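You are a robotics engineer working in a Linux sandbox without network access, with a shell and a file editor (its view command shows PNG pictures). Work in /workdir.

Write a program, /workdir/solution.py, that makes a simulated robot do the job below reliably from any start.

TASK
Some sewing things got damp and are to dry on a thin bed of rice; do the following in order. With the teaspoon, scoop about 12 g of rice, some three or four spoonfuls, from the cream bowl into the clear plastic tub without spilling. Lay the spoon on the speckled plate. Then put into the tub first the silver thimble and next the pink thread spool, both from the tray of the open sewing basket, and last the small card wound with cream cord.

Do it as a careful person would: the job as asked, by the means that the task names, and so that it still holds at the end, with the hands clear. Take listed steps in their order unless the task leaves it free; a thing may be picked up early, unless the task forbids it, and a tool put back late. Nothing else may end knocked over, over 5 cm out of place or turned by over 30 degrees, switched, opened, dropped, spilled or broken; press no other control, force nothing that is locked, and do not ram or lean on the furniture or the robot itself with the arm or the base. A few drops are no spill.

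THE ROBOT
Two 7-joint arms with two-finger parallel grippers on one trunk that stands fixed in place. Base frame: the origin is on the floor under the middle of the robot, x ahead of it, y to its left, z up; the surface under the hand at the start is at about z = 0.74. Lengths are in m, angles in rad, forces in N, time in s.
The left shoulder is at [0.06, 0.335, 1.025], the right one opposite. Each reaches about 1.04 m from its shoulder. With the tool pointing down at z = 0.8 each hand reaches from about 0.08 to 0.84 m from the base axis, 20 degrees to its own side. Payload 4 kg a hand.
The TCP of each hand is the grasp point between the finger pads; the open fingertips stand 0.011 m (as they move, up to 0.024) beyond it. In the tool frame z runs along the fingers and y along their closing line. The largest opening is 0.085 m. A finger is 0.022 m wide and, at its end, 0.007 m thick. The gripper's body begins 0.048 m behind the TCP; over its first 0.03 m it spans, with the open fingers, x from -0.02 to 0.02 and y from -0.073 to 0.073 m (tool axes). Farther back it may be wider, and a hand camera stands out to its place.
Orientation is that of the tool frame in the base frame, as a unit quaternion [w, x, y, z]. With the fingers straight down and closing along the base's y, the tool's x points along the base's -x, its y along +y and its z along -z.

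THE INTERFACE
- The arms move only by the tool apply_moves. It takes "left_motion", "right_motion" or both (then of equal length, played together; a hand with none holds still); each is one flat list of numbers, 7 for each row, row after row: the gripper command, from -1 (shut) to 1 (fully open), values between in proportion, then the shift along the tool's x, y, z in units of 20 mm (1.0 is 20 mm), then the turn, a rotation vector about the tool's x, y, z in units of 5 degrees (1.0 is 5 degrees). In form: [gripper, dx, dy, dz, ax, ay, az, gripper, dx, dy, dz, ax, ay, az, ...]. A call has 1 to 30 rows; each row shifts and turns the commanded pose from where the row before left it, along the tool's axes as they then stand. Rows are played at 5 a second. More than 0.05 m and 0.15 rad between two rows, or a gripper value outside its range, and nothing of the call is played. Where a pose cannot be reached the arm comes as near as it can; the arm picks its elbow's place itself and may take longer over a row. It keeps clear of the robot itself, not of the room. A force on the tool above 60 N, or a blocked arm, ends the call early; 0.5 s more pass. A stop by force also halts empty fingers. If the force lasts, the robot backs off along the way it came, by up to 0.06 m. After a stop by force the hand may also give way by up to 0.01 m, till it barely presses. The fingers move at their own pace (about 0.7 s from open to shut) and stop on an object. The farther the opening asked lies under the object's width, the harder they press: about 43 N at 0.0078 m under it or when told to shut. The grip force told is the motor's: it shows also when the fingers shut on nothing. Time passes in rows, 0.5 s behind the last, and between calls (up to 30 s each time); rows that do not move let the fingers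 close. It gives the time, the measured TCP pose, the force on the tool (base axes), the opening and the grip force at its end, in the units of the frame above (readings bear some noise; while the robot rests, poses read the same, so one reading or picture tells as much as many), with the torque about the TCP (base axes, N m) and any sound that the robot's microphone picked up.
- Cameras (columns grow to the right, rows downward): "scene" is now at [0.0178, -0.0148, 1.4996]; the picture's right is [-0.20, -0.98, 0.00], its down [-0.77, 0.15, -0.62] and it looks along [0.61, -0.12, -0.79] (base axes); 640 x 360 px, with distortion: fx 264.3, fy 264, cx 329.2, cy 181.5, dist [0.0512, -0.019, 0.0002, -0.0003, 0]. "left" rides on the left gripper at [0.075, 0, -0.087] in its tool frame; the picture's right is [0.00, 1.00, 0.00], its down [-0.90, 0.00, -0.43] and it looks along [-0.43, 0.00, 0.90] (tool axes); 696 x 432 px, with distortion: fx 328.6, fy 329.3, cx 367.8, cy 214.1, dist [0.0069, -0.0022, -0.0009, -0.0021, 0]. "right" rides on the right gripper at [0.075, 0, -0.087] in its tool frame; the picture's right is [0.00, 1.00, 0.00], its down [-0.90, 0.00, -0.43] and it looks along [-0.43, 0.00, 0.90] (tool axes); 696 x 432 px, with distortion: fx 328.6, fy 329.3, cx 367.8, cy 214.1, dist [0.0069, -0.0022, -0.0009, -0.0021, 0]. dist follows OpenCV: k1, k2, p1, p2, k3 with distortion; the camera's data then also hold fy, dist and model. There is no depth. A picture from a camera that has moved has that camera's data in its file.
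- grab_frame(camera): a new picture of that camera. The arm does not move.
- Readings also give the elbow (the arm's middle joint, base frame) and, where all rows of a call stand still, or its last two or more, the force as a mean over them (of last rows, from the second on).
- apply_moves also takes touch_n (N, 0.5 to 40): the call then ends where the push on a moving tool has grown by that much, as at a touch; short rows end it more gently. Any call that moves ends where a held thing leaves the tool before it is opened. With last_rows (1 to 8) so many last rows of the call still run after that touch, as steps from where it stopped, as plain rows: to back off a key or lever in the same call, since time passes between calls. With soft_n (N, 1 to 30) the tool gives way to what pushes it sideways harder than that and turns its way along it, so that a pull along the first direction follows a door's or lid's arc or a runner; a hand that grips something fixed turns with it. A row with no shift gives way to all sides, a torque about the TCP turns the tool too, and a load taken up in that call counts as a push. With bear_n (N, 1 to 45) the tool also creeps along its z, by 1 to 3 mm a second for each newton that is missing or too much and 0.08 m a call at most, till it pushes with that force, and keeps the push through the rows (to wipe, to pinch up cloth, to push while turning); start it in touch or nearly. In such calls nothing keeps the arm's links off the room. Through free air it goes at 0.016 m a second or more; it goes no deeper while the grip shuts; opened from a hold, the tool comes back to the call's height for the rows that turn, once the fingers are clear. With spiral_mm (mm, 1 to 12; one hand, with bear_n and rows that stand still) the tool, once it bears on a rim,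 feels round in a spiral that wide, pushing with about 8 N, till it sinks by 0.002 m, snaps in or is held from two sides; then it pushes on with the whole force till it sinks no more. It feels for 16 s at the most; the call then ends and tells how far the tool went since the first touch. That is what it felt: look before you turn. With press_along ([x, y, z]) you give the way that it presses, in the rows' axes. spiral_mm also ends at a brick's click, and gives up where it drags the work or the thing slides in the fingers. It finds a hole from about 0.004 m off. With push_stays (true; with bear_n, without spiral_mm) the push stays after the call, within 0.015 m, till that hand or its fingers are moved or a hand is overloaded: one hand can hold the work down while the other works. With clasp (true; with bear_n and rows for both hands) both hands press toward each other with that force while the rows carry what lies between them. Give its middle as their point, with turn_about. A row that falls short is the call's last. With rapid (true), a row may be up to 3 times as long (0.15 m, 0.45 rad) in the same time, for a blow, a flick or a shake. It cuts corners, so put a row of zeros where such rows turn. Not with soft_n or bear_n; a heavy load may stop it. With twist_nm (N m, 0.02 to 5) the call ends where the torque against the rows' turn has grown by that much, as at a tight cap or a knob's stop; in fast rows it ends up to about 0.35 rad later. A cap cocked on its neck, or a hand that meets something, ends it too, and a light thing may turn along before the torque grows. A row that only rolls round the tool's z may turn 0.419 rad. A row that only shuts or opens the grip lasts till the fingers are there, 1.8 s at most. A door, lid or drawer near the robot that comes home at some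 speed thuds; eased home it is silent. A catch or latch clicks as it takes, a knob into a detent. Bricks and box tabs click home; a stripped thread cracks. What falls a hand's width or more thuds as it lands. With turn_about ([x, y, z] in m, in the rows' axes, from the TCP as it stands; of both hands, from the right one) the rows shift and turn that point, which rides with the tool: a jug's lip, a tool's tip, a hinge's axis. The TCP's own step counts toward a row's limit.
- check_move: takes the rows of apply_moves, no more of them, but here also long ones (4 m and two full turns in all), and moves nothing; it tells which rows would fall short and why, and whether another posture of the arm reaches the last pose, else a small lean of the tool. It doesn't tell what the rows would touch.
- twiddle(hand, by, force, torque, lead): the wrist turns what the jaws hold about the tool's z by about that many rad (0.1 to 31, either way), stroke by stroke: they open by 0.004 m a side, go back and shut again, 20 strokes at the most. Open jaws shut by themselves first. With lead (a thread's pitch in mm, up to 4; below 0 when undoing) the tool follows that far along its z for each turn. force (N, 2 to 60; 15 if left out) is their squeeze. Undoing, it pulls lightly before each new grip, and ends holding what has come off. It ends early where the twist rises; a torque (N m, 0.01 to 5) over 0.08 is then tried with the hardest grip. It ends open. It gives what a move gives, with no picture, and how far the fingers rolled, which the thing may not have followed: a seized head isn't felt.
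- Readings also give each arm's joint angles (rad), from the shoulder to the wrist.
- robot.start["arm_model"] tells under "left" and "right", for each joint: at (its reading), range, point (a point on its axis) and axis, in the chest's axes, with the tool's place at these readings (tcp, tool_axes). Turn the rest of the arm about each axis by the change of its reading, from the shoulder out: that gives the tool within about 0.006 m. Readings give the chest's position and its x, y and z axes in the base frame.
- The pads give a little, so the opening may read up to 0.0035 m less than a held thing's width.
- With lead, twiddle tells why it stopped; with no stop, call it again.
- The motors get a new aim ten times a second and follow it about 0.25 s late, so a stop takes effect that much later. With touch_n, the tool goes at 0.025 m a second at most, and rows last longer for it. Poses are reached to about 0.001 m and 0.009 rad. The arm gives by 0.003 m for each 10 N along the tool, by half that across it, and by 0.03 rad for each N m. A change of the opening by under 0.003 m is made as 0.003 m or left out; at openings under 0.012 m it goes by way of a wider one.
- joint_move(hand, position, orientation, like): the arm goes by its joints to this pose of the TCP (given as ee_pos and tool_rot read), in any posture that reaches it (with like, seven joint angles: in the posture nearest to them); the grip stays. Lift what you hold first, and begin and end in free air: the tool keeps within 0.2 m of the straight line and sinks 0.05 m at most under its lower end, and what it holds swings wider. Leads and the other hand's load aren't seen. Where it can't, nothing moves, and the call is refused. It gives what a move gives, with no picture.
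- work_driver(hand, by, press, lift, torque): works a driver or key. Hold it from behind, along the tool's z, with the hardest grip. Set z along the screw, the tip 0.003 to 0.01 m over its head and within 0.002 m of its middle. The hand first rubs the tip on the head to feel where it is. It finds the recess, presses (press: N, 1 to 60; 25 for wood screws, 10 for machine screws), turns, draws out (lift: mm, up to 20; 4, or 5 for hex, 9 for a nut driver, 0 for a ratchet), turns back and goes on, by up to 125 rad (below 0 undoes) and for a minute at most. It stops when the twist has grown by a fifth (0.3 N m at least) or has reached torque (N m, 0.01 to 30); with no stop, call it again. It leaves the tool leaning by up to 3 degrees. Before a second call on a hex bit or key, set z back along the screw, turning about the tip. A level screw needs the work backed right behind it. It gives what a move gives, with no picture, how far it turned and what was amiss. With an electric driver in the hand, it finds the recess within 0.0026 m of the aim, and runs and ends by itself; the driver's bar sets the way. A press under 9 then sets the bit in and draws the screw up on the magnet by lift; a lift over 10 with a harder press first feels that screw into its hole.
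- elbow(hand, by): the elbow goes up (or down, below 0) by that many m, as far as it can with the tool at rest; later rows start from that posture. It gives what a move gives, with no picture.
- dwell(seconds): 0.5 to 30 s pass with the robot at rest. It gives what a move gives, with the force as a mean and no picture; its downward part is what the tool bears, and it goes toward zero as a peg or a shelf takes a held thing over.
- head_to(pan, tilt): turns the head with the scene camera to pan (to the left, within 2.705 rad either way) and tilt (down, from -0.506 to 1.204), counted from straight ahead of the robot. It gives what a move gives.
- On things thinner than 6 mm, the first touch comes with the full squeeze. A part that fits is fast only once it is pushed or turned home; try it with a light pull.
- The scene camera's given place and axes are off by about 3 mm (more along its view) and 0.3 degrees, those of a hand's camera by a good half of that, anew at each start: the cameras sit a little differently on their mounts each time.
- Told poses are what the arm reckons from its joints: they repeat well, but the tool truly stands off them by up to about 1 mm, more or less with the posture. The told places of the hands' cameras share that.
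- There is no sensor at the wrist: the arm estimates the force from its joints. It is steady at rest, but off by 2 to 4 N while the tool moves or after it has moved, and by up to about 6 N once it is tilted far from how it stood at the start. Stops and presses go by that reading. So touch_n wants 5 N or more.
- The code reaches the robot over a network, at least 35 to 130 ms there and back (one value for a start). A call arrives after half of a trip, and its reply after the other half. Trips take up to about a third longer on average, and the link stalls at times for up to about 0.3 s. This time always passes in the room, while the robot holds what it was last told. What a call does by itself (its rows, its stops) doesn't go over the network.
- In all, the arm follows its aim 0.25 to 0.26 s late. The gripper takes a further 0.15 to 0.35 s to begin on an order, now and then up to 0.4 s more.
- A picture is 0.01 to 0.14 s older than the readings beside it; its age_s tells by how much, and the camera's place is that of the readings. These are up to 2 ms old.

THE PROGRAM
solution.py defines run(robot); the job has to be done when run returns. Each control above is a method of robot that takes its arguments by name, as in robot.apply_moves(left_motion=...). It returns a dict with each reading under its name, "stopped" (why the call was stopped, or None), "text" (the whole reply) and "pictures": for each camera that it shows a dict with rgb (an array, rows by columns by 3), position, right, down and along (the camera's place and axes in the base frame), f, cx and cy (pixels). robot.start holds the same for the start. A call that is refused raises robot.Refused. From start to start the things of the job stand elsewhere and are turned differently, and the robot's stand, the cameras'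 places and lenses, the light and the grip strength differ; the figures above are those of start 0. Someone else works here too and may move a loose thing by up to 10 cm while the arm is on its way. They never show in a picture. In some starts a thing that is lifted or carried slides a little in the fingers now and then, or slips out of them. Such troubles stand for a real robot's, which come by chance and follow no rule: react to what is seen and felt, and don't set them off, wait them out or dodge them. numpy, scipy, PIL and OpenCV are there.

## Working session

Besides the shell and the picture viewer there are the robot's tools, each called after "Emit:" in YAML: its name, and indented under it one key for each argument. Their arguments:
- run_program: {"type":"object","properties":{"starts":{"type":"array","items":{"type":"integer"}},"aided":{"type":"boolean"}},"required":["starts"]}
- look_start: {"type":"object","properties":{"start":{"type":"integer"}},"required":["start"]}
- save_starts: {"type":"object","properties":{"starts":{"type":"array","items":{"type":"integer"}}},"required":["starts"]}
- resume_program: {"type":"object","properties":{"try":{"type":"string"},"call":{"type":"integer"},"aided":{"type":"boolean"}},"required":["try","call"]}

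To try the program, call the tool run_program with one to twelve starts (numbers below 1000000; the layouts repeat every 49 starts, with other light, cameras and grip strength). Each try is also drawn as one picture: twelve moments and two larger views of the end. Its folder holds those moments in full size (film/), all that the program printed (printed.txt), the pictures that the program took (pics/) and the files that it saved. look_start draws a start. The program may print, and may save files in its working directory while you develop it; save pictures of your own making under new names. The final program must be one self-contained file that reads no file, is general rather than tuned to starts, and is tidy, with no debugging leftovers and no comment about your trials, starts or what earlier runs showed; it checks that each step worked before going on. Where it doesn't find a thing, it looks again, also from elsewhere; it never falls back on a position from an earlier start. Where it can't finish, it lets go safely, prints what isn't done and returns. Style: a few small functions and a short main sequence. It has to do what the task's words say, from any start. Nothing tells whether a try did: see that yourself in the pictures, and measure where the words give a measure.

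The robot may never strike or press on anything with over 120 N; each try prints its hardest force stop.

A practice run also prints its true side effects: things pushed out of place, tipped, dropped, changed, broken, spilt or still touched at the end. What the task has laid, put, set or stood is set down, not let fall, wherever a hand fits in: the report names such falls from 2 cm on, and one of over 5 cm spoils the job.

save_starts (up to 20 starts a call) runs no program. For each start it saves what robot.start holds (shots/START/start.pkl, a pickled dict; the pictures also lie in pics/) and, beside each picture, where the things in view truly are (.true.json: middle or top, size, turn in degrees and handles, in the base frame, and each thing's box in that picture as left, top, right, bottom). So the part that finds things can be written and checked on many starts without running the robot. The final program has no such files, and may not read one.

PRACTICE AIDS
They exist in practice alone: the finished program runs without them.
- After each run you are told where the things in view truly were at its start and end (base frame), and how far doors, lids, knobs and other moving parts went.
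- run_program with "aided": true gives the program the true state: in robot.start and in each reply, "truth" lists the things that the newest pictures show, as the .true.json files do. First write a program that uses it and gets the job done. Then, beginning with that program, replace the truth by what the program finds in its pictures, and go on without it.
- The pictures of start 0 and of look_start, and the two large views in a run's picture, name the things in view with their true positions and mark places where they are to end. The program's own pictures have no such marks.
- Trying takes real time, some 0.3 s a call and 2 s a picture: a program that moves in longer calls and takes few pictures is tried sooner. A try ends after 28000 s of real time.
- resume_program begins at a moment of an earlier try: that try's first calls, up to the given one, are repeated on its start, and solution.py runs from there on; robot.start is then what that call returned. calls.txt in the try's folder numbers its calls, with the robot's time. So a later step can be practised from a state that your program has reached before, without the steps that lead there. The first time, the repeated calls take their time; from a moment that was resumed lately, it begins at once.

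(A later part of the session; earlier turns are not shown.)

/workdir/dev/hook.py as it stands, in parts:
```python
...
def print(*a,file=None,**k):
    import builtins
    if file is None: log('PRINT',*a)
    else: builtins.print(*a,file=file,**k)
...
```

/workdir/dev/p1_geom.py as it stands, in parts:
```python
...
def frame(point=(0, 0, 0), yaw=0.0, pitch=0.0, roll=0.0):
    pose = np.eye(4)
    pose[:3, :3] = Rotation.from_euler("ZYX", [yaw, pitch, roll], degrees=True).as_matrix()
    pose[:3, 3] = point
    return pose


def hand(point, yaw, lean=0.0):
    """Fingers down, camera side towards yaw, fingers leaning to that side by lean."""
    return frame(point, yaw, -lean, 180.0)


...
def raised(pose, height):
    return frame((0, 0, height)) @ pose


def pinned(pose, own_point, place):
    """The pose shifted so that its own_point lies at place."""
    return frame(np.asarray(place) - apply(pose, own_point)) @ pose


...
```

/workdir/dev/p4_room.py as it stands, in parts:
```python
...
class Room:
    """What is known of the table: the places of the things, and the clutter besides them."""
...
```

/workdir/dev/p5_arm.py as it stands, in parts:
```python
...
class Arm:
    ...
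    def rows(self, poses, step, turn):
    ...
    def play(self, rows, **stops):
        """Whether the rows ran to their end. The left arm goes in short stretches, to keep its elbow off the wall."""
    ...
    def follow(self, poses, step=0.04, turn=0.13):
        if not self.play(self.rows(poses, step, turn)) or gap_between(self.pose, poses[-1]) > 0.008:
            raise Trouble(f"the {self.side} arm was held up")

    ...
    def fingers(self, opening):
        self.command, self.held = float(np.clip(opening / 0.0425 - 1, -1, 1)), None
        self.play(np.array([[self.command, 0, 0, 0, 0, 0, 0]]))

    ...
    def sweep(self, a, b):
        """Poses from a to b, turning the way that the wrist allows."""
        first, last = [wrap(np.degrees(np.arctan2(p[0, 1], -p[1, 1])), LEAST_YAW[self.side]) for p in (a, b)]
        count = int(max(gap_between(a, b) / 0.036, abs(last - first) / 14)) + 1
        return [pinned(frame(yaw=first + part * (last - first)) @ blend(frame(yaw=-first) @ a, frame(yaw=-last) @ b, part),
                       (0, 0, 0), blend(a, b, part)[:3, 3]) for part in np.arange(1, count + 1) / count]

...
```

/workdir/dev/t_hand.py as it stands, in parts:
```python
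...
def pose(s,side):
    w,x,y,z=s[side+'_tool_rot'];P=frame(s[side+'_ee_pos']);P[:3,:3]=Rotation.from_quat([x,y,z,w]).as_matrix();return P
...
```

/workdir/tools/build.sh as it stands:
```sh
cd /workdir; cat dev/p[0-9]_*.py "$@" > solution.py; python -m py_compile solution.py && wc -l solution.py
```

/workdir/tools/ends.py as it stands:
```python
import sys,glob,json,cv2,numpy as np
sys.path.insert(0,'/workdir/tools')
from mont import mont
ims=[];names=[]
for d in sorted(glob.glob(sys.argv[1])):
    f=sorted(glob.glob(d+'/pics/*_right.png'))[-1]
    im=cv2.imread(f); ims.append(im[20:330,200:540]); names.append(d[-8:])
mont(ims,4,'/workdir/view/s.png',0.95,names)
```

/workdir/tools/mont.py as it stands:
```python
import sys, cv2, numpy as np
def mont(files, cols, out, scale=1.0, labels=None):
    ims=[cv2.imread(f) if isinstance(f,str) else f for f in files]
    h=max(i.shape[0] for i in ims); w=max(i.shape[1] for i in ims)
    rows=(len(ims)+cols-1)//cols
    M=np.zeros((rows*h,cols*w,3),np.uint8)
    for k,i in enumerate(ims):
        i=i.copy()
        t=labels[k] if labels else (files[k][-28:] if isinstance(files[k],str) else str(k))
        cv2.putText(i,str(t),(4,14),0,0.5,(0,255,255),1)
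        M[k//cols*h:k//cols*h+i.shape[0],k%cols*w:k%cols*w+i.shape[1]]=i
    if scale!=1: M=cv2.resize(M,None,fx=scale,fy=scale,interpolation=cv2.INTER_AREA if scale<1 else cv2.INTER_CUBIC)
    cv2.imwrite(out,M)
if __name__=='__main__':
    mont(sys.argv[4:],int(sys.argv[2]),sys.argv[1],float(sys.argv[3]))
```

Emit:
run_program:
  starts: [162,163,164,165,166,167,168,169,170,171,172,173]

```text
start 162: the program ran to its end; ended at 391 s after 273 calls; force stops 0; side effects: none; picture: runs/066_start162/film.png
truly, at the start (base frame, m): teaspoon middle [0.3, -0.023, 0.747], turned -165.0 degrees; cereal bowl middle [0.54, -0.15, 0.774], turned 90.0 degrees; notions tub middle [0.72, -0.13, 0.765], turned 90.0 degrees; plate middle [0.301, -0.427, 0.753], turned 101.0 degrees; thimble middle [0.675, 0.425, 0.82], turned 90.0 degrees; thread spool middle [0.735, 0.4, 0.825], turned 90.0 degrees; card of piping cord middle [0.425, 0.084, 0.755], turned 62.0 degrees; starch can cap middle [0.448, 0.392, 0.864], turned 100.0 degrees; drinking glass middle [0.355, -0.128, 0.814], turned 90.0 degrees; steam iron middle [0.61, 0.218, 0.863], turned -81.0 degrees; thread spool middle [0.6, 0.325, 0.825], turned 90.0 degrees; starch can middle [0.448, 0.392, 0.803], turned 100.0 degrees; steam iron cord middle [0.378, 0.322, 0.749]; thread spool middle [0.555, 0.412, 0.825], turned 90.0 degrees; notions tray middle [0.64, 0.369, 0.821], turned 90.0 degrees; sewing basket lid middle [0.64, 0.51, 0.914], turned to 108.0 degrees (shut 0.0, open 108.0)
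truly, at the end (base frame, m): teaspoon middle [0.303, -0.42, 0.756], turned -120.0 degrees; cereal bowl middle [0.54, -0.15, 0.774], turned 90.0 degrees; notions tub middle [0.714, -0.123, 0.765], turned 93.0 degrees; plate middle [0.301, -0.427, 0.753], turned 101.0 degrees; thimble middle [0.692, -0.087, 0.757], turned 76.0 degrees; thread spool middle [0.732, -0.088, 0.761], turned 76.0 degrees; card of piping cord middle [0.714, -0.138, 0.764], turned 4.0 degrees; sewing basket lid middle [0.64, 0.51, 0.914], turned to 108.0 degrees (shut 0.0, open 108.0); thread spool middle [0.6, 0.325, 0.825], turned 90.0 degrees; starch can cap middle [0.448, 0.392, 0.864], turned 100.0 degrees; thread spool middle [0.555, 0.412, 0.825], turned 90.0 degrees; notions tray middle [0.64, 0.369, 0.821], turned 90.0 degrees; steam iron middle [0.61, 0.218, 0.863], turned -81.0 degrees; elastic roll middle [0.715, 0.322, 0.824], turned 90.0 degrees; sewing basket middle [0.64, 0.369, 0.784], turned 90.0 degrees; starch can middle [0.448, 0.392, 0.803], turned 100.0 degrees
truly, parts that move: sewing basket lid turns from 0 (shut) to 108 (open) degrees: 108 at the start, 108 to 108 on the way, 108 at the end; steam iron heat dial turns from 0 (shut) to 270 (open) degrees: 0 at the start, 0 to 0 on the way, 0 at the end; basket handle turns from -116 (shut) to 116 (open) degrees: 116 at the start, 116 to 116 on the way, 116 at the end

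start 163: the program ran to its end; ended at 471 s after 330 calls; force stops 0; side effects: none; picture: runs/066_start163/film.png
truly, at the start (base frame, m): teaspoon middle [0.382, -0.063, 0.747], turned -40.0 degrees; cereal bowl middle [0.59, -0.2, 0.774], turned 90.0 degrees; notions tub middle [0.77, -0.18, 0.765], turned 90.0 degrees; plate middle [0.391, -0.482, 0.753], turned 40.0 degrees; thimble middle [0.725, 0.375, 0.82], turned 90.0 degrees; thread spool middle [0.785, 0.35, 0.825], turned 90.0 degrees; card of piping cord middle [0.43, 0.076, 0.755], turned 113.0 degrees; starch can cap middle [0.498, 0.342, 0.864], turned 100.0 degrees; steam iron middle [0.66, 0.169, 0.863], turned -81.0 degrees; drinking glass middle [0.405, -0.178, 0.814], turned 90.0 degrees; thread spool middle [0.65, 0.275, 0.825], turned 90.0 degrees; starch can middle [0.498, 0.342, 0.803], turned 100.0 degrees; thread spool middle [0.605, 0.362, 0.825], turned 90.0 degrees; notions tray middle [0.69, 0.319, 0.821], turned 90.0 degrees; steam iron cord middle [0.428, 0.272, 0.749]; elastic roll middle [0.765, 0.272, 0.824], turned 90.0 degrees
truly, at the end (base frame, m): teaspoon middle [0.393, -0.47, 0.757], turned -90.0 degrees; cereal bowl middle [0.59, -0.2, 0.774], turned 90.0 degrees; notions tub middle [0.763, -0.171, 0.765], turned 94.0 degrees; plate middle [0.391, -0.482, 0.753], turned 40.0 degrees; thimble middle [0.745, -0.131, 0.755], turned 96.0 degrees; thread spool middle [0.781, -0.135, 0.761], turned 76.0 degrees; card of piping cord middle [0.76, -0.188, 0.764], turned -177.0 degrees; sewing basket lid middle [0.69, 0.461, 0.914], turned to 108.0 degrees (shut 0.0, open 108.0); starch can cap middle [0.498, 0.342, 0.864], turned 100.0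 degrees; thread spool middle [0.605, 0.362, 0.825], turned 90.0 degrees; thread spool middle [0.65, 0.275, 0.825], turned 90.0 degrees; notions tray middle [0.69, 0.319, 0.821], turned 90.0 degrees; drinking glass middle [0.405, -0.178, 0.814], turned 90.0 degrees; starch can middle [0.498, 0.342, 0.803], turned 100.0 degrees; steam iron middle [0.66, 0.169, 0.863], turned -81.0 degrees; elastic roll middle [0.765, 0.272, 0.824], turned 90.0 degrees
truly, parts that move: sewing basket lid turns from 0 (shut) to 108 (open) degrees: 108 at the start, 108 to 108 on the way, 108 at the end; steam iron heat dial turns from 0 (shut) to 270 (open) degrees: 0 at the start, 0 to 0 on the way, 0 at the end; basket handle turns from -116 (shut) to 116 (open) degrees: 116 at the start, 116 to 116 on the way, 116 at the end

start 164: the program ran to its end; ended at 382 s after 293 calls; force stops 0; side effects: none; picture: runs/066_start164/film.png
truly, at the start (base frame, m): teaspoon middle [0.363, 0.03, 0.747], turned 16.0 degrees; cereal bowl middle [0.64, -0.2, 0.774], turned 90.0 degrees; notions tub middle [0.82, -0.18, 0.765], turned 90.0 degrees; plate middle [0.546, -0.557, 0.753], turned 167.0 degrees; thimble middle [0.775, 0.375, 0.82], turned 90.0 degrees; thread spool middle [0.835, 0.35, 0.825], turned 90.0 degrees; card of piping cord middle [0.567, -0.062, 0.755], turned -142.0 degrees; starch can cap middle [0.548, 0.342, 0.864], turned 100.0 degrees; steam iron middle [0.71, 0.169, 0.863], turned -81.0 degrees; starch can middle [0.548, 0.342, 0.803], turned 100.0 degrees; steam iron cord middle [0.478, 0.272, 0.749]; thread spool middle [0.7, 0.275, 0.825], turned 90.0 degrees; thread spool middle [0.655, 0.362, 0.825], turned 90.0 degrees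; drinking glass middle [0.455, -0.178, 0.814], turned 90.0 degrees; notions tray middle [0.74, 0.319, 0.821], turned 90.0 degrees; steam iron plug middle [0.38, 0.507, 0.875], turned 0.0 degrees
truly, at the end (base frame, m): teaspoon middle [0.541, -0.542, 0.758], turned -60.0 degrees; cereal bowl middle [0.64, -0.2, 0.774], turned 90.0 degrees; notions tub middle [0.813, -0.168, 0.765], turned 94.0 degrees; plate middle [0.546, -0.557, 0.753], turned 167.0 degrees; thread spool middle [0.831, -0.133, 0.76], turned 91.0 degrees; card of piping cord middle [0.816, -0.182, 0.763], turned 3.0 degrees; starch can cap middle [0.548, 0.342, 0.864], turned 100.0 degrees; sewing basket lid middle [0.74, 0.461, 0.914], turned to 108.0 degrees (shut 0.0, open 108.0); thread spool middle [0.655, 0.362, 0.825], turned 90.0 degrees; drinking glass middle [0.455, -0.178, 0.814], turned 90.0 degrees; thread spool middle [0.7, 0.275, 0.825], turned 90.0 degrees; starch can middle [0.548, 0.342, 0.803], turned 100.0 degrees; notions tray middle [0.74, 0.319, 0.821], turned 90.0 degrees; steam iron middle [0.71, 0.169, 0.863], turned -81.0 degrees; steam iron heat dial middle [0.713, 0.169, 0.828], turned to 0.0 degrees (shut 0.0, open 270.0); steam iron plug middle [0.38, 0.507, 0.875], turned 0.0 degrees
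truly, parts that move: sewing basket lid turns from 0 (shut) to 108 (open) degrees: 108 at the start, 108 to 108 on the way, 108 at the end; steam iron heat dial turns from 0 (shut) to 270 (open) degrees: 0 at the start, 0 to 0 on the way, 0 at the end; basket handle turns from -116 (shut) to 116 (open) degrees: 116 at the start, 116 to 116 on the way, 116 at the end
Trouble: the thimble slipped out.
The thimble was set down and is not beside the tub, but the pictures do not show it clearly.

start 165: the program ran to its end; ended at 438 s after 282 calls; force stops 0; side effects: none; picture: runs/066_start165/film.png
truly, at the start (base frame, m): teaspoon middle [0.331, -0.106, 0.747], turned 179.0 degrees; cereal bowl middle [0.54, -0.2, 0.774], turned 90.0 degrees; notions tub middle [0.72, -0.18, 0.765], turned 90.0 degrees; plate middle [0.35, -0.483, 0.753], turned 167.0 degrees; thimble middle [0.675, 0.375, 0.82], turned 90.0 degrees; thread spool middle [0.735, 0.35, 0.825], turned 90.0 degrees; card of piping cord middle [0.418, -0.006, 0.755], turned 88.0 degrees; steam iron middle [0.61, 0.169, 0.863], turned -81.0 degrees; thread spool middle [0.6, 0.275, 0.825], turned 90.0 degrees; starch can cap middle [0.448, 0.342, 0.864], turned 100.0 degrees; notions tray middle [0.64, 0.319, 0.821], turned 90.0 degrees; thread spool middle [0.555, 0.362, 0.825], turned 90.0 degrees; elastic roll middle [0.715, 0.272, 0.824], turned 90.0 degrees; starch can middle [0.448, 0.342, 0.803], turned 100.0 degrees; sewing pin middle [0.703, 0.102, 0.763], turned 98.0 degrees; pin dish middle [0.695, 0.102, 0.755], turned 98.0 degrees
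truly, at the end (base frame, m): teaspoon middle [0.347, -0.484, 0.754], turned -121.0 degrees; cereal bowl middle [0.54, -0.2, 0.774], turned 90.0 degrees; notions tub middle [0.713, -0.179, 0.765], turned 95.0 degrees; plate middle [0.35, -0.483, 0.753], turned 167.0 degrees; thimble middle [0.69, -0.144, 0.758], turned 105.0 degrees; thread spool middle [0.731, -0.143, 0.761], turned 76.0 degrees; card of piping cord middle [0.71, -0.196, 0.765], turned -176.0 degrees; sewing basket lid middle [0.64, 0.461, 0.914], turned to 108.0 degrees (shut 0.0, open 108.0); starch can cap middle [0.448, 0.342, 0.864], turned 100.0 degrees; thread spool middle [0.555, 0.362, 0.825], turned 90.0 degrees; thread spool middle [0.6, 0.275, 0.825], turned 90.0 degrees; notions tray middle [0.64, 0.319, 0.821], turned 90.0 degrees; elastic roll middle [0.715, 0.272, 0.824], turned 90.0 degrees; steam iron middle [0.61, 0.169, 0.863], turned -81.0 degrees; sewing basket middle [0.64, 0.319, 0.784], turned 90.0 degrees; basket handle middle [0.64, 0.409, 0.772], turned to 116.0 degrees (shut -116.0, open 116.0)
truly, parts that move: sewing basket lid turns from 0 (shut) to 108 (open) degrees: 108 at the start, 108 to 108 on the way, 108 at the end; steam iron heat dial turns from 0 (shut) to 270 (open) degrees: 0 at the start, 0 to 0 on the way, 0 at the end; basket handle turns from -116 (shut) to 116 (open) degrees: 116 at the start, 116 to 116 on the way, 116 at the end

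start 166: the program ran to its end; ended at 380 s after 269 calls; force stops 0; side effects: none; picture: runs/066_start166/film.png
truly, at the start (base frame, m): teaspoon middle [0.346, -0.066, 0.747], turned 171.0 degrees; cereal bowl middle [0.59, -0.2, 0.774], turned 90.0 degrees; notions tub middle [0.77, -0.18, 0.765], turned 90.0 degrees; plate middle [0.362, -0.525, 0.753], turned -24.0 degrees; thimble middle [0.725, 0.375, 0.82], turned 90.0 degrees; thread spool middle [0.785, 0.35, 0.825], turned 90.0 degrees; card of piping cord middle [0.519, 0.045, 0.755], turned 34.0 degrees; drinking glass middle [0.405, -0.178, 0.814], turned 90.0 degrees; steam iron middle [0.66, 0.169, 0.863], turned -81.0 degrees; starch can cap middle [0.498, 0.342, 0.864], turned 100.0 degrees; thread spool middle [0.65, 0.275, 0.825], turned 90.0 degrees; starch can middle [0.498, 0.342, 0.803], turned 100.0 degrees; steam iron cord middle [0.428, 0.272, 0.749]; thread spool middle [0.605, 0.362, 0.825], turned 90.0 degrees; notions tray middle [0.69, 0.319, 0.821], turned 90.0 degrees; sewing pin middle [0.739, 0.102, 0.763], turned -86.0 degrees
truly, at the end (base frame, m): teaspoon middle [0.356, -0.531, 0.757], turned 30.0 degrees; cereal bowl middle [0.59, -0.2, 0.774], turned 90.0 degrees; notions tub middle [0.763, -0.178, 0.765], turned 94.0 degrees; plate middle [0.362, -0.525, 0.753], turned -24.0 degrees; thimble middle [0.745, -0.137, 0.757], turned 90.0 degrees; thread spool middle [0.78, -0.142, 0.762], turned 76.0 degrees; card of piping cord middle [0.763, -0.193, 0.764], turned 6.0 degrees; sewing basket lid middle [0.69, 0.461, 0.914], turned to 108.0 degrees (shut 0.0, open 108.0); starch can cap middle [0.498, 0.342, 0.864], turned 100.0 degrees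; thread spool middle [0.605, 0.362, 0.825], turned 90.0 degrees; thread spool middle [0.65, 0.275, 0.825], turned 90.0 degrees; notions tray middle [0.69, 0.319, 0.821], turned 90.0 degrees; drinking glass middle [0.405, -0.178, 0.814], turned 90.0 degrees; starch can middle [0.498, 0.342, 0.803], turned 100.0 degrees; steam iron middle [0.66, 0.169, 0.863], turned -81.0 degrees; elastic roll middle [0.765, 0.272, 0.824], turned 90.0 degrees
truly, parts that move: sewing basket lid turns from 0 (shut) to 108 (open) degrees: 108 at the start, 108 to 108 on the way, 108 at the end; steam iron heat dial turns from 0 (shut) to 270 (open) degrees: 0 at the start, 0 to 0 on the way, 0 at the end; basket handle turns from -116 (shut) to 116 (open) degrees: 116 at the start, 116 to 116 on the way, 116 at the end

start 167: the program ran to its end; ended at 549 s after 377 calls; force stops 0; side effects: none; picture: runs/066_start167/film.png
truly, at the start (base frame, m): teaspoon middle [0.356, -0.082, 0.747], turned 97.0 degrees; cereal bowl middle [0.64, -0.15, 0.774], turned 90.0 degrees; notions tub middle [0.82, -0.13, 0.765], turned 90.0 degrees; plate middle [0.413, -0.5, 0.753], turned -86.0 degrees; thimble middle [0.775, 0.425, 0.82], turned 90.0 degrees; thread spool middle [0.835, 0.4, 0.825], turned 90.0 degrees; card of piping cord middle [0.529, 0.102, 0.755], turned -156.0 degrees; drinking glass middle [0.455, -0.128, 0.814], turned 90.0 degrees; starch can cap middle [0.548, 0.392, 0.864], turned 100.0 degrees; steam iron middle [0.71, 0.219, 0.863], turned -81.0 degrees; steam iron cord middle [0.478, 0.322, 0.749]; starch can middle [0.548, 0.392, 0.803], turned 100.0 degrees; thread spool middle [0.655, 0.412, 0.825], turned 90.0 degrees
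truly, at the end (base frame, m): teaspoon middle [0.412, -0.477, 0.759], turned -90.0 degrees; cereal bowl middle [0.64, -0.15, 0.774], turned 90.0 degrees; notions tub middle [0.814, -0.126, 0.765], turned 94.0 degrees; plate middle [0.413, -0.5, 0.753], turned -86.0 degrees; thread spool middle [0.833, -0.092, 0.761], turned 95.0 degrees; card of piping cord middle [0.815, -0.141, 0.763], turned -175.0 degrees; starch can cap middle [0.548, 0.392, 0.864], turned 100.0 degrees; sewing basket lid middle [0.74, 0.511, 0.914], turned to 108.0 degrees (shut 0.0, open 108.0); thread spool middle [0.655, 0.412, 0.825], turned 90.0 degrees; thread spool middle [0.7, 0.325, 0.825], turned 90.0 degrees; steam iron middle [0.71, 0.219, 0.863], turned -81.0 degrees; starch can middle [0.548, 0.392, 0.803], turned 100.0 degrees; drinking glass middle [0.455, -0.128, 0.814], turned 90.0 degrees; notions tray middle [0.74, 0.369, 0.821], turned 90.0 degrees; elastic roll middle [0.815, 0.322, 0.824], turned 90.0 degrees; sewing basket middle [0.74, 0.369, 0.784], turned 90.0 degrees
truly, parts that move: sewing basket lid turns from 0 (shut) to 108 (open) degrees: 108 at the start, 108 to 108 on the way, 108 at the end; steam iron heat dial turns from 0 (shut) to 270 (open) degrees: 0 at the start, 0 to 0 on the way, 0 at the end; basket handle turns from -116 (shut) to 116 (open) degrees: 116 at the start, 116 to 116 on the way, 116 at the end
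Trouble: the spool was missed.
Trouble: the spool slipped out.

start 168: the program ran to its end; ended at 392 s after 288 calls; force stops 0; side effects: none; picture: runs/066_start168/film.png
truly, at the start (base frame, m): teaspoon middle [0.317, -0.026, 0.747], turned -118.0 degrees; cereal bowl middle [0.59, -0.2, 0.774], turned 90.0 degrees; notions tub middle [0.77, -0.18, 0.765], turned 90.0 degrees; plate middle [0.36, -0.542, 0.753], turned 170.0 degrees; thimble middle [0.725, 0.375, 0.82], turned 90.0 degrees; thread spool middle [0.785, 0.35, 0.825], turned 90.0 degrees; card of piping cord middle [0.514, -0.053, 0.755], turned -175.0 degrees; steam iron middle [0.66, 0.169, 0.863], turned -81.0 degrees; starch can cap middle [0.498, 0.342, 0.864], turned 100.0 degrees; drinking glass middle [0.405, -0.178, 0.814], turned 90.0 degrees; thread spool middle [0.65, 0.275, 0.825], turned 90.0 degrees; starch can middle [0.498, 0.342, 0.803], turned 100.0 degrees; thread spool middle [0.605, 0.362, 0.825], turned 90.0 degrees; steam iron cord middle [0.428, 0.272, 0.749]; notions tray middle [0.69, 0.319, 0.821], turned 90.0 degrees; elastic roll middle [0.765, 0.272, 0.824], turned 90.0 degrees
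truly, at the end (base frame, m): teaspoon middle [0.356, -0.544, 0.756], turned 30.0 degrees; cereal bowl middle [0.59, -0.2, 0.774], turned 90.0 degrees; notions tub middle [0.766, -0.172, 0.765], turned 93.0 degrees; plate middle [0.36, -0.542, 0.753], turned 170.0 degrees; thimble middle [0.748, -0.135, 0.757], turned 96.0 degrees; thread spool middle [0.786, -0.138, 0.761], turned 108.0 degrees; card of piping cord middle [0.765, -0.187, 0.764], turned -178.0 degrees; sewing basket lid middle [0.69, 0.461, 0.914], turned to 108.0 degrees (shut 0.0, open 108.0); starch can cap middle [0.498, 0.342, 0.864], turned 100.0 degrees; thread spool middle [0.605, 0.362, 0.825], turned 90.0 degrees; thread spool middle [0.65, 0.275, 0.825], turned 90.0 degrees; notions tray middle [0.69, 0.319, 0.821], turned 90.0 degrees; drinking glass middle [0.405, -0.178, 0.814], turned 90.0 degrees; starch can middle [0.498, 0.342, 0.803], turned 100.0 degrees; steam iron middle [0.66, 0.169, 0.863], turned -81.0 degrees; elastic roll middle [0.765, 0.272, 0.824], turned 90.0 degrees
truly, parts that move: sewing basket lid turns from 0 (shut) to 108 (open) degrees: 108 at the start, 108 to 108 on the way, 108 at the end; steam iron heat dial turns from 0 (shut) to 270 (open) degrees: 0 at the start, 0 to 0 on the way, 0 at the end; basket handle turns from -116 (shut) to 116 (open) degrees: 116 at the start, 116 to 116 on the way, 116 at the end
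The spoon was set down and is not beside the plate, but the pictures do not show it clearly.
Trouble: the spool was missed.

start 169: the program ran to its end; ended at 417 s after 289 calls; force stops 0; side effects: none; picture: runs/066_start169/film.png
truly, at the start (base frame, m): teaspoon middle [0.346, 0.074, 0.747], turned -11.0 degrees; cereal bowl middle [0.54, -0.15, 0.774], turned 90.0 degrees; notions tub middle [0.72, -0.13, 0.765], turned 90.0 degrees; plate middle [0.325, -0.465, 0.753], turned -96.0 degrees; thimble middle [0.675, 0.425, 0.82], turned 90.0 degrees; thread spool middle [0.735, 0.4, 0.825], turned 90.0 degrees; card of piping cord middle [0.5, 0.078, 0.755], turned 110.0 degrees; steam iron middle [0.61, 0.219, 0.863], turned -81.0 degrees; starch can cap middle [0.448, 0.392, 0.864], turned 100.0 degrees; drinking glass middle [0.355, -0.128, 0.814], turned 90.0 degrees; thread spool middle [0.6, 0.325, 0.825], turned 90.0 degrees; starch can middle [0.448, 0.392, 0.803], turned 100.0 degrees; steam iron cord middle [0.378, 0.322, 0.749]; thread spool middle [0.555, 0.412, 0.825], turned 90.0 degrees; notions tray middle [0.64, 0.369, 0.821], turned 90.0 degrees; elastic roll middle [0.715, 0.322, 0.824], turned 90.0 degrees
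truly, at the end (base frame, m): teaspoon middle [0.324, -0.464, 0.753], turned -120.0 degrees; cereal bowl middle [0.54, -0.15, 0.774], turned 90.0 degrees; notions tub middle [0.713, -0.126, 0.765], turned 95.0 degrees; plate middle [0.325, -0.465, 0.753], turned -96.0 degrees; thimble middle [0.694, -0.079, 0.756], turned 78.0 degrees; thread spool middle [0.732, -0.092, 0.761], turned 70.0 degrees; card of piping cord middle [0.713, -0.143, 0.765], turned 5.0 degrees; sewing basket lid middle [0.64, 0.511, 0.914], turned to 108.0 degrees (shut 0.0, open 108.0); thread spool middle [0.6, 0.325, 0.825], turned 90.0 degrees; starch can cap middle [0.448, 0.392, 0.864], turned 100.0 degrees; thread spool middle [0.555, 0.412, 0.825], turned 90.0 degrees; notions tray middle [0.64, 0.369, 0.821], turned 90.0 degrees; steam iron middle [0.61, 0.219, 0.863], turned -81.0 degrees; elastic roll middle [0.715, 0.322, 0.824], turned 90.0 degrees; sewing basket middle [0.64, 0.369, 0.784], turned 90.0 degrees; starch can middle [0.448, 0.392, 0.803], turned 100.0 degrees
truly, parts that move: sewing basket lid turns from 0 (shut) to 108 (open) degrees: 108 at the start, 108 to 108 on the way, 108 at the end; steam iron heat dial turns from 0 (shut) to 270 (open) degrees: 0 at the start, 0 to 0 on the way, 0 at the end; basket handle turns from -116 (shut) to 116 (open) degrees: 116 at the start, 116 to 116 on the way, 116 at the end

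start 170: the program ran to its end; ended at 425 s after 312 calls; force stops 0; side effects: none; picture: runs/066_start170/film.png
truly, at the start (base frame, m): teaspoon middle [0.342, -0.073, 0.747], turned -4.0 degrees; cereal bowl middle [0.54, -0.2, 0.774], turned 90.0 degrees; notions tub middle [0.72, -0.18, 0.765], turned 90.0 degrees; plate middle [0.394, -0.479, 0.753], turned -90.0 degrees; thimble middle [0.675, 0.375, 0.82], turned 90.0 degrees; card of piping cord middle [0.463, 0.008, 0.755], turned -62.0 degrees; steam iron middle [0.61, 0.169, 0.863], turned -81.0 degrees; starch can cap middle [0.448, 0.342, 0.864], turned 100.0 degrees; thread spool middle [0.6, 0.275, 0.825], turned 90.0 degrees; thread spool middle [0.555, 0.362, 0.825], turned 90.0 degrees; notions tray middle [0.64, 0.319, 0.821], turned 90.0 degrees; drinking glass middle [0.355, -0.178, 0.814], turned 90.0 degrees; starch can middle [0.448, 0.342, 0.803], turned 100.0 degrees; elastic roll middle [0.715, 0.272, 0.824], turned 90.0 degrees; sewing basket middle [0.64, 0.319, 0.784], turned 90.0 degrees; steam iron cord middle [0.378, 0.272, 0.749]
truly, at the end (base frame, m): teaspoon middle [0.397, -0.477, 0.754], turned 60.0 degrees; cereal bowl middle [0.54, -0.2, 0.774], turned 90.0 degrees; notions tub middle [0.715, -0.176, 0.765], turned 93.0 degrees; plate middle [0.394, -0.479, 0.753], turned -90.0 degrees; thimble middle [0.688, -0.144, 0.757], turned 96.0 degrees; thread spool middle [0.733, -0.141, 0.762], turned 110.0 degrees; card of piping cord middle [0.715, -0.191, 0.763], turned 2.0 degrees; sewing basket lid middle [0.64, 0.461, 0.914], turned to 108.0 degrees (shut 0.0, open 108.0); starch can cap middle [0.448, 0.342, 0.864], turned 100.0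 degrees; thread spool middle [0.555, 0.362, 0.825], turned 90.0 degrees; thread spool middle [0.6, 0.275, 0.825], turned 90.0 degrees; notions tray middle [0.64, 0.319, 0.821], turned 90.0 degrees; elastic roll middle [0.715, 0.272, 0.824], turned 90.0 degrees; steam iron middle [0.61, 0.169, 0.863], turned -81.0 degrees; sewing basket middle [0.64, 0.319, 0.784], turned 90.0 degrees; basket handle middle [0.64, 0.409, 0.772], turned to 116.0 degrees (shut -116.0, open 116.0)
truly, parts that move: sewing basket lid turns from 0 (shut) to 108 (open) degrees: 108 at the start, 108 to 108 on the way, 108 at the end; steam iron heat dial turns from 0 (shut) to 270 (open) degrees: 0 at the start, 0 to 0 on the way, 0 at the end; basket handle turns from -116 (shut) to 116 (open) degrees: 116 at the start, 116 to 116 on the way, 116 at the end

start 171: the program ran to its end; ended at 378 s after 270 calls; force stops 0; side effects: none; picture: runs/066_start171/film.png
truly, at the start (base frame, m): teaspoon middle [0.296, -0.038, 0.747], turned -20.0 degrees; cereal bowl middle [0.54, -0.2, 0.774], turned 90.0 degrees; notions tub middle [0.72, -0.18, 0.765], turned 90.0 degrees; plate middle [0.413, -0.546, 0.753], turned -112.0 degrees; thimble middle [0.675, 0.375, 0.82], turned 90.0 degrees; thread spool middle [0.735, 0.35, 0.825], turned 90.0 degrees; card of piping cord middle [0.47, 0.019, 0.755], turned 173.0 degrees; drinking glass middle [0.355, -0.178, 0.814], turned 90.0 degrees; steam iron middle [0.61, 0.168, 0.863], turned -81.0 degrees; starch can cap middle [0.448, 0.342, 0.864], turned 100.0 degrees; thread spool middle [0.6, 0.275, 0.825], turned 90.0 degrees; starch can middle [0.448, 0.342, 0.803], turned 100.0 degrees; thread spool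 middle [0.555, 0.362, 0.825], turned 90.0 degrees; steam iron cord middle [0.378, 0.272, 0.749]; notions tray middle [0.64, 0.319, 0.821], turned 90.0 degrees; elastic roll middle [0.715, 0.272, 0.824], turned 90.0 degrees
truly, at the end (base frame, m): teaspoon middle [0.412, -0.544, 0.754], turned 60.0 degrees; cereal bowl middle [0.54, -0.2, 0.774], turned 90.0 degrees; notions tub middle [0.716, -0.17, 0.765], turned 91.0 degrees; plate middle [0.413, -0.546, 0.753], turned -112.0 degrees; thimble middle [0.695, -0.129, 0.757], turned 89.0 degrees; thread spool middle [0.735, -0.136, 0.762], turned 72.0 degrees; card of piping cord middle [0.714, -0.182, 0.762], turned -178.0 degrees; sewing basket lid middle [0.64, 0.46, 0.914], turned to 108.0 degrees (shut 0.0, open 108.0); starch can cap middle [0.448, 0.342, 0.864], turned 100.0 degrees; thread spool middle [0.555, 0.362, 0.825], turned 90.0 degrees; thread spool middle [0.6, 0.275, 0.825], turned 90.0 degrees; notions tray middle [0.64, 0.319, 0.821], turned 90.0 degrees; elastic roll middle [0.715, 0.272, 0.824], turned 90.0 degrees; steam iron middle [0.61, 0.168, 0.863], turned -81.0 degrees; sewing basket middle [0.64, 0.319, 0.784], turned 90.0 degrees; basket handle middle [0.64, 0.409, 0.772], turned to 116.0 degrees (shut -116.0, open 116.0)
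truly, parts that move: sewing basket lid turns from 0 (shut) to 108 (open) degrees: 108 at the start, 108 to 108 on the way, 108 at the end; steam iron heat dial turns from 0 (shut) to 270 (open) degrees: 0 at the start, 0 to 0 on the way, 0 at the end; basket handle turns from -116 (shut) to 116 (open) degrees: 116 at the start, 116 to 116 on the way, 116 at the end

start 172: the program ran to its end; ended at 439 s after 296 calls; force stops 0; side effects: none; picture: runs/066_start172/film.png
truly, at the start (base frame, m): teaspoon middle [0.412, -0.031, 0.747], turned 45.0 degrees; cereal bowl middle [0.64, -0.2, 0.774], turned 90.0 degrees; notions tub middle [0.82, -0.18, 0.765], turned 90.0 degrees; plate middle [0.442, -0.474, 0.753], turned 98.0 degrees; thimble middle [0.775, 0.375, 0.82], turned 90.0 degrees; thread spool middle [0.835, 0.35, 0.825], turned 90.0 degrees; card of piping cord middle [0.544, 0.073, 0.755], turned -55.0 degrees; drinking glass middle [0.455, -0.178, 0.814], turned 90.0 degrees; starch can cap middle [0.548, 0.342, 0.864], turned 100.0 degrees; steam iron cord middle [0.478, 0.272, 0.749]; steam iron middle [0.71, 0.169, 0.863], turned -81.0 degrees; starch can middle [0.548, 0.342, 0.803], turned 100.0 degrees; steam iron plug middle [0.38, 0.507, 0.875], turned 0.0 degrees; thread spool middle [0.7, 0.275, 0.825], turned 90.0 degrees; thread spool middle [0.655, 0.362, 0.825], turned 90.0 degrees; notions tray middle [0.74, 0.319, 0.821], turned 90.0 degrees
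truly, at the end (base frame, m): teaspoon middle [0.444, -0.472, 0.754], turned 90.0 degrees; cereal bowl middle [0.64, -0.2, 0.774], turned 90.0 degrees; notions tub middle [0.813, -0.175, 0.765], turned 94.0 degrees; plate middle [0.442, -0.474, 0.753], turned 98.0 degrees; thread spool middle [0.833, -0.144, 0.762], turned 69.0 degrees; card of piping cord middle [0.814, -0.189, 0.763], turned 3.0 degrees; starch can cap middle [0.548, 0.342, 0.864], turned 100.0 degrees; sewing basket lid middle [0.74, 0.461, 0.914], turned to 108.0 degrees (shut 0.0, open 108.0); thread spool middle [0.655, 0.362, 0.825], turned 90.0 degrees; drinking glass middle [0.455, -0.178, 0.814], turned 90.0 degrees; thread spool middle [0.7, 0.275, 0.825], turned 90.0 degrees; starch can middle [0.548, 0.342, 0.803], turned 100.0 degrees; notions tray middle [0.74, 0.319, 0.821], turned 90.0 degrees; steam iron middle [0.71, 0.169, 0.863], turned -81.0 degrees; steam iron plug middle [0.38, 0.507, 0.875], turned 0.0 degrees; sewing basket middle [0.74, 0.319, 0.784], turned 90.0 degrees
truly, parts that move: sewing basket lid turns from 0 (shut) to 108 (open) degrees: 108 at the start, 108 to 108 on the way, 108 at the end; steam iron heat dial turns from 0 (shut) to 270 (open) degrees: 0 at the start, 0 to 0 on the way, 0 at the end; basket handle turns from -116 (shut) to 116 (open) degrees: 116 at the start, 116 to 116 on the way, 116 at the end

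start 173: the program ran to its end; ended at 364 s after 265 calls; force stops 0; side effects: none; picture: runs/066_start173/film.png
truly, at the start (base frame, m): teaspoon middle [0.295, -0.182, 0.747], turned -91.0 degrees; cereal bowl middle [0.59, -0.2, 0.774], turned 90.0 degrees; notions tub middle [0.77, -0.18, 0.765], turned 90.0 degrees; plate middle [0.498, -0.557, 0.753], turned 96.0 degrees; thread spool middle [0.785, 0.35, 0.825], turned 90.0 degrees; card of piping cord middle [0.467, 0.036, 0.755], turned 173.0 degrees; drinking glass middle [0.405, -0.178, 0.814], turned 90.0 degrees; starch can cap middle [0.498, 0.342, 0.864], turned 100.0 degrees; steam iron middle [0.66, 0.169, 0.863], turned -81.0 degrees; starch can middle [0.498, 0.342, 0.803], turned 100.0 degrees; steam iron cord middle [0.428, 0.272, 0.749]; thread spool middle [0.65, 0.275, 0.825], turned 90.0 degrees; thread spool middle [0.605, 0.362, 0.825], turned 90.0 degrees; notions tray middle [0.69, 0.319, 0.821], turned 90.0 degrees; steam iron plug middle [0.33, 0.507, 0.875], turned 0.0 degrees; sewing basket middle [0.69, 0.319, 0.784], turned 90.0 degrees
truly, at the end (base frame, m): teaspoon middle [0.493, -0.549, 0.757], turned -60.0 degrees; cereal bowl middle [0.59, -0.2, 0.774], turned 90.0 degrees; notions tub middle [0.765, -0.174, 0.765], turned 94.0 degrees; plate middle [0.498, -0.557, 0.753], turned 96.0 degrees; thimble middle [0.751, -0.132, 0.757], turned 91.0 degrees; thread spool middle [0.781, -0.139, 0.762], turned 76.0 degrees; card of piping cord middle [0.764, -0.19, 0.763], turned -176.0 degrees; sewing basket lid middle [0.69, 0.461, 0.914], turned to 108.0 degrees (shut 0.0, open 108.0); starch can cap middle [0.498, 0.342, 0.864], turned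 100.0 degrees; thread spool middle [0.605, 0.362, 0.825], turned 90.0 degrees; thread spool middle [0.65, 0.275, 0.825], turned 90.0 degrees; notions tray middle [0.69, 0.319, 0.821], turned 90.0 degrees; drinking glass middle [0.405, -0.178, 0.814], turned 90.0 degrees; starch can middle [0.498, 0.342, 0.803], turned 100.0 degrees; steam iron middle [0.66, 0.169, 0.863], turned -81.0 degrees; elastic roll middle [0.765, 0.272, 0.824], turned 90.0 degrees
truly, parts that move: sewing basket lid turns from 0 (shut) to 108 (open) degrees: 108 at the start, 108 to 108 on the way, 108 at the end; steam iron heat dial turns from 0 (shut) to 270 (open) degrees: 0 at the start, 0 to 0 on the way, 0 at the end; basket handle turns from -116 (shut) to 116 (open) degrees: 116 at the start, 116 to 116 on the way, 116 at the end
The thimble was set down and is not beside the tub, but the pictures do not show it clearly.
```

```bash
cd /workdir; cp solution.py final_v2.py; python tools/ends.py 'runs/066*'
```

```text
(no output)
```

View /workdir/view/s.png

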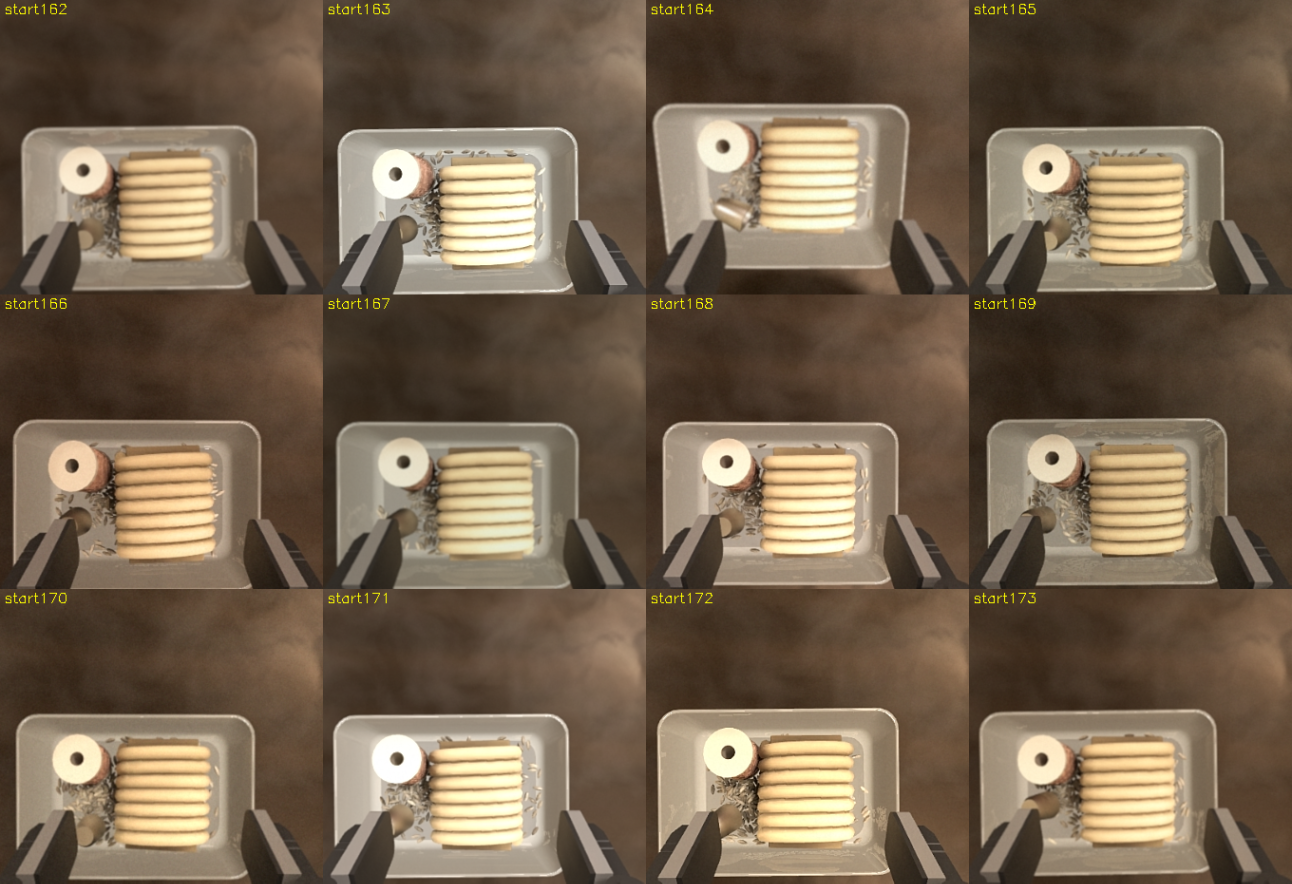

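```bash
cd /workdir; for s in 167 168; do ls runs/066_start$s/pics/*.png | sed 's/.*\///; s/.png//' | tail -26 | tr '\n' ' '; echo; done; cat tools/mont.py | head -20
```

```text
243_left 250_left 253_left 256_left 260_left 282_right 289_right 296_right 302_left 305_left 308_left 312_left 319_left 322_left 325_left 335_left 352_left 355_left 358_left 363_left 383_right 391_right 398_right 402_right 409_right 417_right 
152_right 158_right 161_right 165_right 168_right 173_left 176_left 181_left 188_left 213_right 220_right 228_right 233_left 236_left 239_left 243_left 251_left 254_left 257_left 265_left 288_right 296_right 303_right 307_right 315_right 322_right 
import sys, cv2, numpy as np
def mont(files, cols, out, scale=1.0, labels=None):
    ims=[cv2.imread(f) if isinstance(f,str) else f for f in files]
    h=max(i.shape[0] for i in ims); w=max(i.shape[1] for i in ims)
    rows=(len(ims)+cols-1)//cols
    M=np.zeros((rows*h,cols*w,3),np.uint8)
    for k,i in enumerate(ims):
        i=i.copy()
        t=labels[k] if labels else (files[k][-28:] if isinstance(files[k],str) else str(k))
        cv2.putText(i,str(t),(4,14),0,0.5,(0,255,255),1)
        M[k//cols*h:k//cols*h+i.shape[0],k%cols*w:k%cols*w+i.shape[1]]=i
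    if scale!=1: M=cv2.resize(M,None,fx=scale,fy=scale,interpolation=cv2.INTER_AREA if scale<1 else cv2.INTER_CUBIC)
    cv2.imwrite(out,M)
if __name__=='__main__':
    mont(sys.argv[4:],int(sys.argv[2]),sys.argv[1],float(sys.argv[3]))
```

```bash
cd /workdir; a=runs/066_start167/pics; b=runs/066_start168/pics; python tools/mont.py view/s.png 3 0.62 $a/305_left.png $a/312_left.png $a/322_left.png $a/335_left.png $a/355_left.png $a/363_left.png $b/236_left.png $b/243_left.png $b/254_left.png; grep -n "" runs/066_start168/calls.txt | sed -n '1p;$p'
```

```text
1:1 1.2 s apply_moves
288:288 392.4 s apply_moves
```

View /workdir/view/s.png

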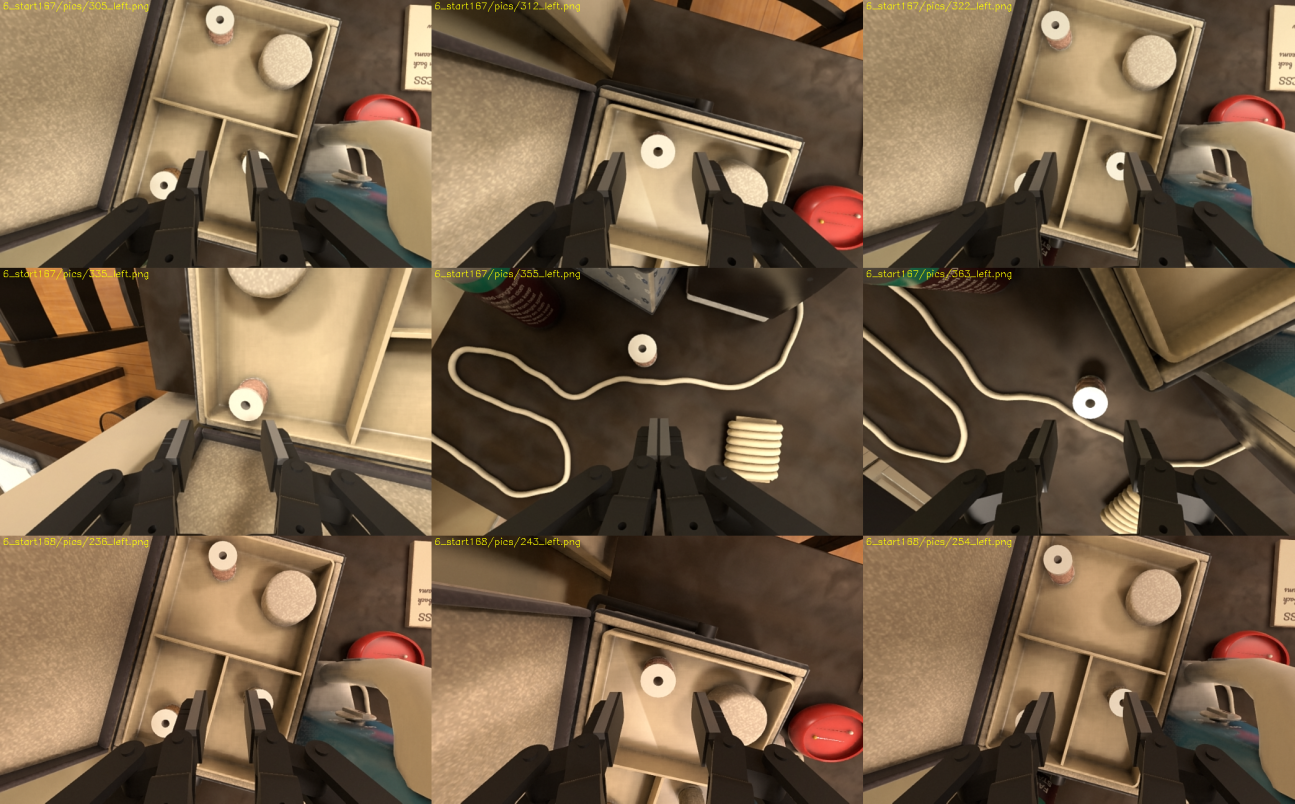

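```bash
cd /workdir; cat > tools/laid.py <<'E'
import sys,glob,os
for d in sorted(glob.glob(sys.argv[1])):
    fs=sorted((int(os.path.basename(f).split('_')[0]),os.path.basename(f).split('_')[1][:-4]) for f in glob.glob(d+'/pics/*.png'))
    fs=[f for f in fs if f[0]>0]
    g=[int(l.split()[0]) for l in open(d+'/calls.txt') if 'grab_frame' in l]
    i=next(i for i,(k,s) in enumerate(fs) if s=='left' and i>22)
    print(d[-12:],len(fs),len(g),g[i-1])
E
python tools/laid.py 'runs/066*'
cat > dev/e13.py <<'E'


def run(robot):
    room=Room();arm=Arm(robot,'right',room)
    arm.fingers(.03)
    arm.follow([raised(arm.pose,1.0-arm.pose[2,3])])
    arm.follow(arm.sweep(arm.pose,hand((.72,-.17,1.0),0,25)))
    T=[t for t in robot.grab_frame(camera='right')['truth'] if t['name']=='notions tub'][0]['centre']
    x,y=T[0]-.008,T[1]+.061
    arm.follow([hand((x,y,.85),0,25)]);arm.follow([hand((x,y,.788),0,25)],step=.01)
    arm.fingers(0)
    arm.follow([hand((x,y,.9),0,25)],step=.02)
    arm.follow([hand((.7,-.2,.98),0,25)],step=.03)
    arm.follow(arm.sweep(arm.pose,hand((.62,-.35,.98),90,25)),step=.03,turn=.1)
    arm.follow([hand((.62,-.42,.98),90,5)],step=.03)
    P=arm.pose
    R=lambda a:pinned(frame(pitch=-a)@P,(0,0,0),P[:3,3]+(.2*a/130,0,.1*a/130))
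    arm.play(arm.rows([R(40),R(80),R(110),R(135)],.04,.1))
    P=arm.pose
    arm.play(arm.rows([raised(P,.035),P]*4,.04,.1))
    cv2.imwrite('end.png',robot.grab_frame(camera='right')['pictures']['right']['rgb'][...,::-1])
E
sh tools/build.sh dev/hook.py dev/e13.py
```

```text
066_start162 52 52 148
066_start163 64 64 207
066_start164 62 62 130
066_start165 55 55 162
066_start166 52 52 147
066_start167 72 72 191
066_start168 58 58 142
066_start169 58 58 146
066_start170 61 61 176
066_start171 55 55 131
066_start172 58 58 160
066_start173 54 54 131
1185 solution.py
```

Emit:
resume_program:
  try: "066_start164"
  call: 130
  aided: true

```text
start 164: the program ran to its end; ended at 225 s after 14 calls; force stops 0; side effects: notions tub tipped; spilled 12 ml or g; notions tub was pushed out of place; notions tub is still touched; something was spilt; picture: runs/067_start164/film.png
truly, at the start (base frame, m): teaspoon middle [0.363, 0.03, 0.747], turned 16.0 degrees; cereal bowl middle [0.64, -0.2, 0.774], turned 90.0 degrees; notions tub middle [0.82, -0.18, 0.765], turned 90.0 degrees; plate middle [0.546, -0.557, 0.753], turned 167.0 degrees; thimble middle [0.775, 0.375, 0.82], turned 90.0 degrees; thread spool middle [0.835, 0.35, 0.825], turned 90.0 degrees; card of piping cord middle [0.567, -0.062, 0.755], turned -142.0 degrees; starch can cap middle [0.548, 0.342, 0.864], turned 100.0 degrees; steam iron middle [0.71, 0.169, 0.863], turned -81.0 degrees; starch can middle [0.548, 0.342, 0.803], turned 100.0 degrees; steam iron cord middle [0.478, 0.272, 0.749]; thread spool middle [0.7, 0.275, 0.825], turned 90.0 degrees; thread spool middle [0.655, 0.362, 0.825], turned 90.0 degrees; drinking glass middle [0.455, -0.178, 0.814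], turned 90.0 degrees; notions tray middle [0.74, 0.319, 0.821], turned 90.0 degrees; steam iron plug middle [0.38, 0.507, 0.875], turned 0.0 degrees
truly, at the end (base frame, m): teaspoon middle [0.541, -0.542, 0.758], turned -60.0 degrees; cereal bowl middle [0.64, -0.2, 0.774], turned 90.0 degrees; notions tub middle [0.806, -0.421, 1.153], turned 3.0 degrees; plate middle [0.546, -0.557, 0.753], turned 167.0 degrees; thimble middle [0.775, 0.375, 0.82], turned 90.0 degrees; thread spool middle [0.835, 0.35, 0.825], turned 90.0 degrees; card of piping cord middle [0.567, -0.062, 0.755], turned -142.0 degrees; starch can cap middle [0.548, 0.342, 0.864], turned 100.0 degrees; sewing basket lid middle [0.74, 0.461, 0.914], turned to 108.0 degrees (shut 0.0, open 108.0); thread spool middle [0.655, 0.362, 0.825], turned 90.0 degrees; thread spool middle [0.7, 0.275, 0.825], turned 90.0 degrees; starch can middle [0.548, 0.342, 0.803], turned 100.0 degrees; notions tray middle [0.74, 0.319, 0.821], turned 90.0 degrees; steam iron middle [0.71, 0.169, 0.863], turned -81.0 degrees; steam iron plug middle [0.38, 0.507, 0.875], turned 0.0 degrees; sewing basket middle [0.74, 0.319, 0.784], turned 90.0 degrees
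truly, parts that move: sewing basket lid turns from 0 (shut) to 108 (open) degrees: 108 at the start, 108 to 108 on the way, 108 at the end
```

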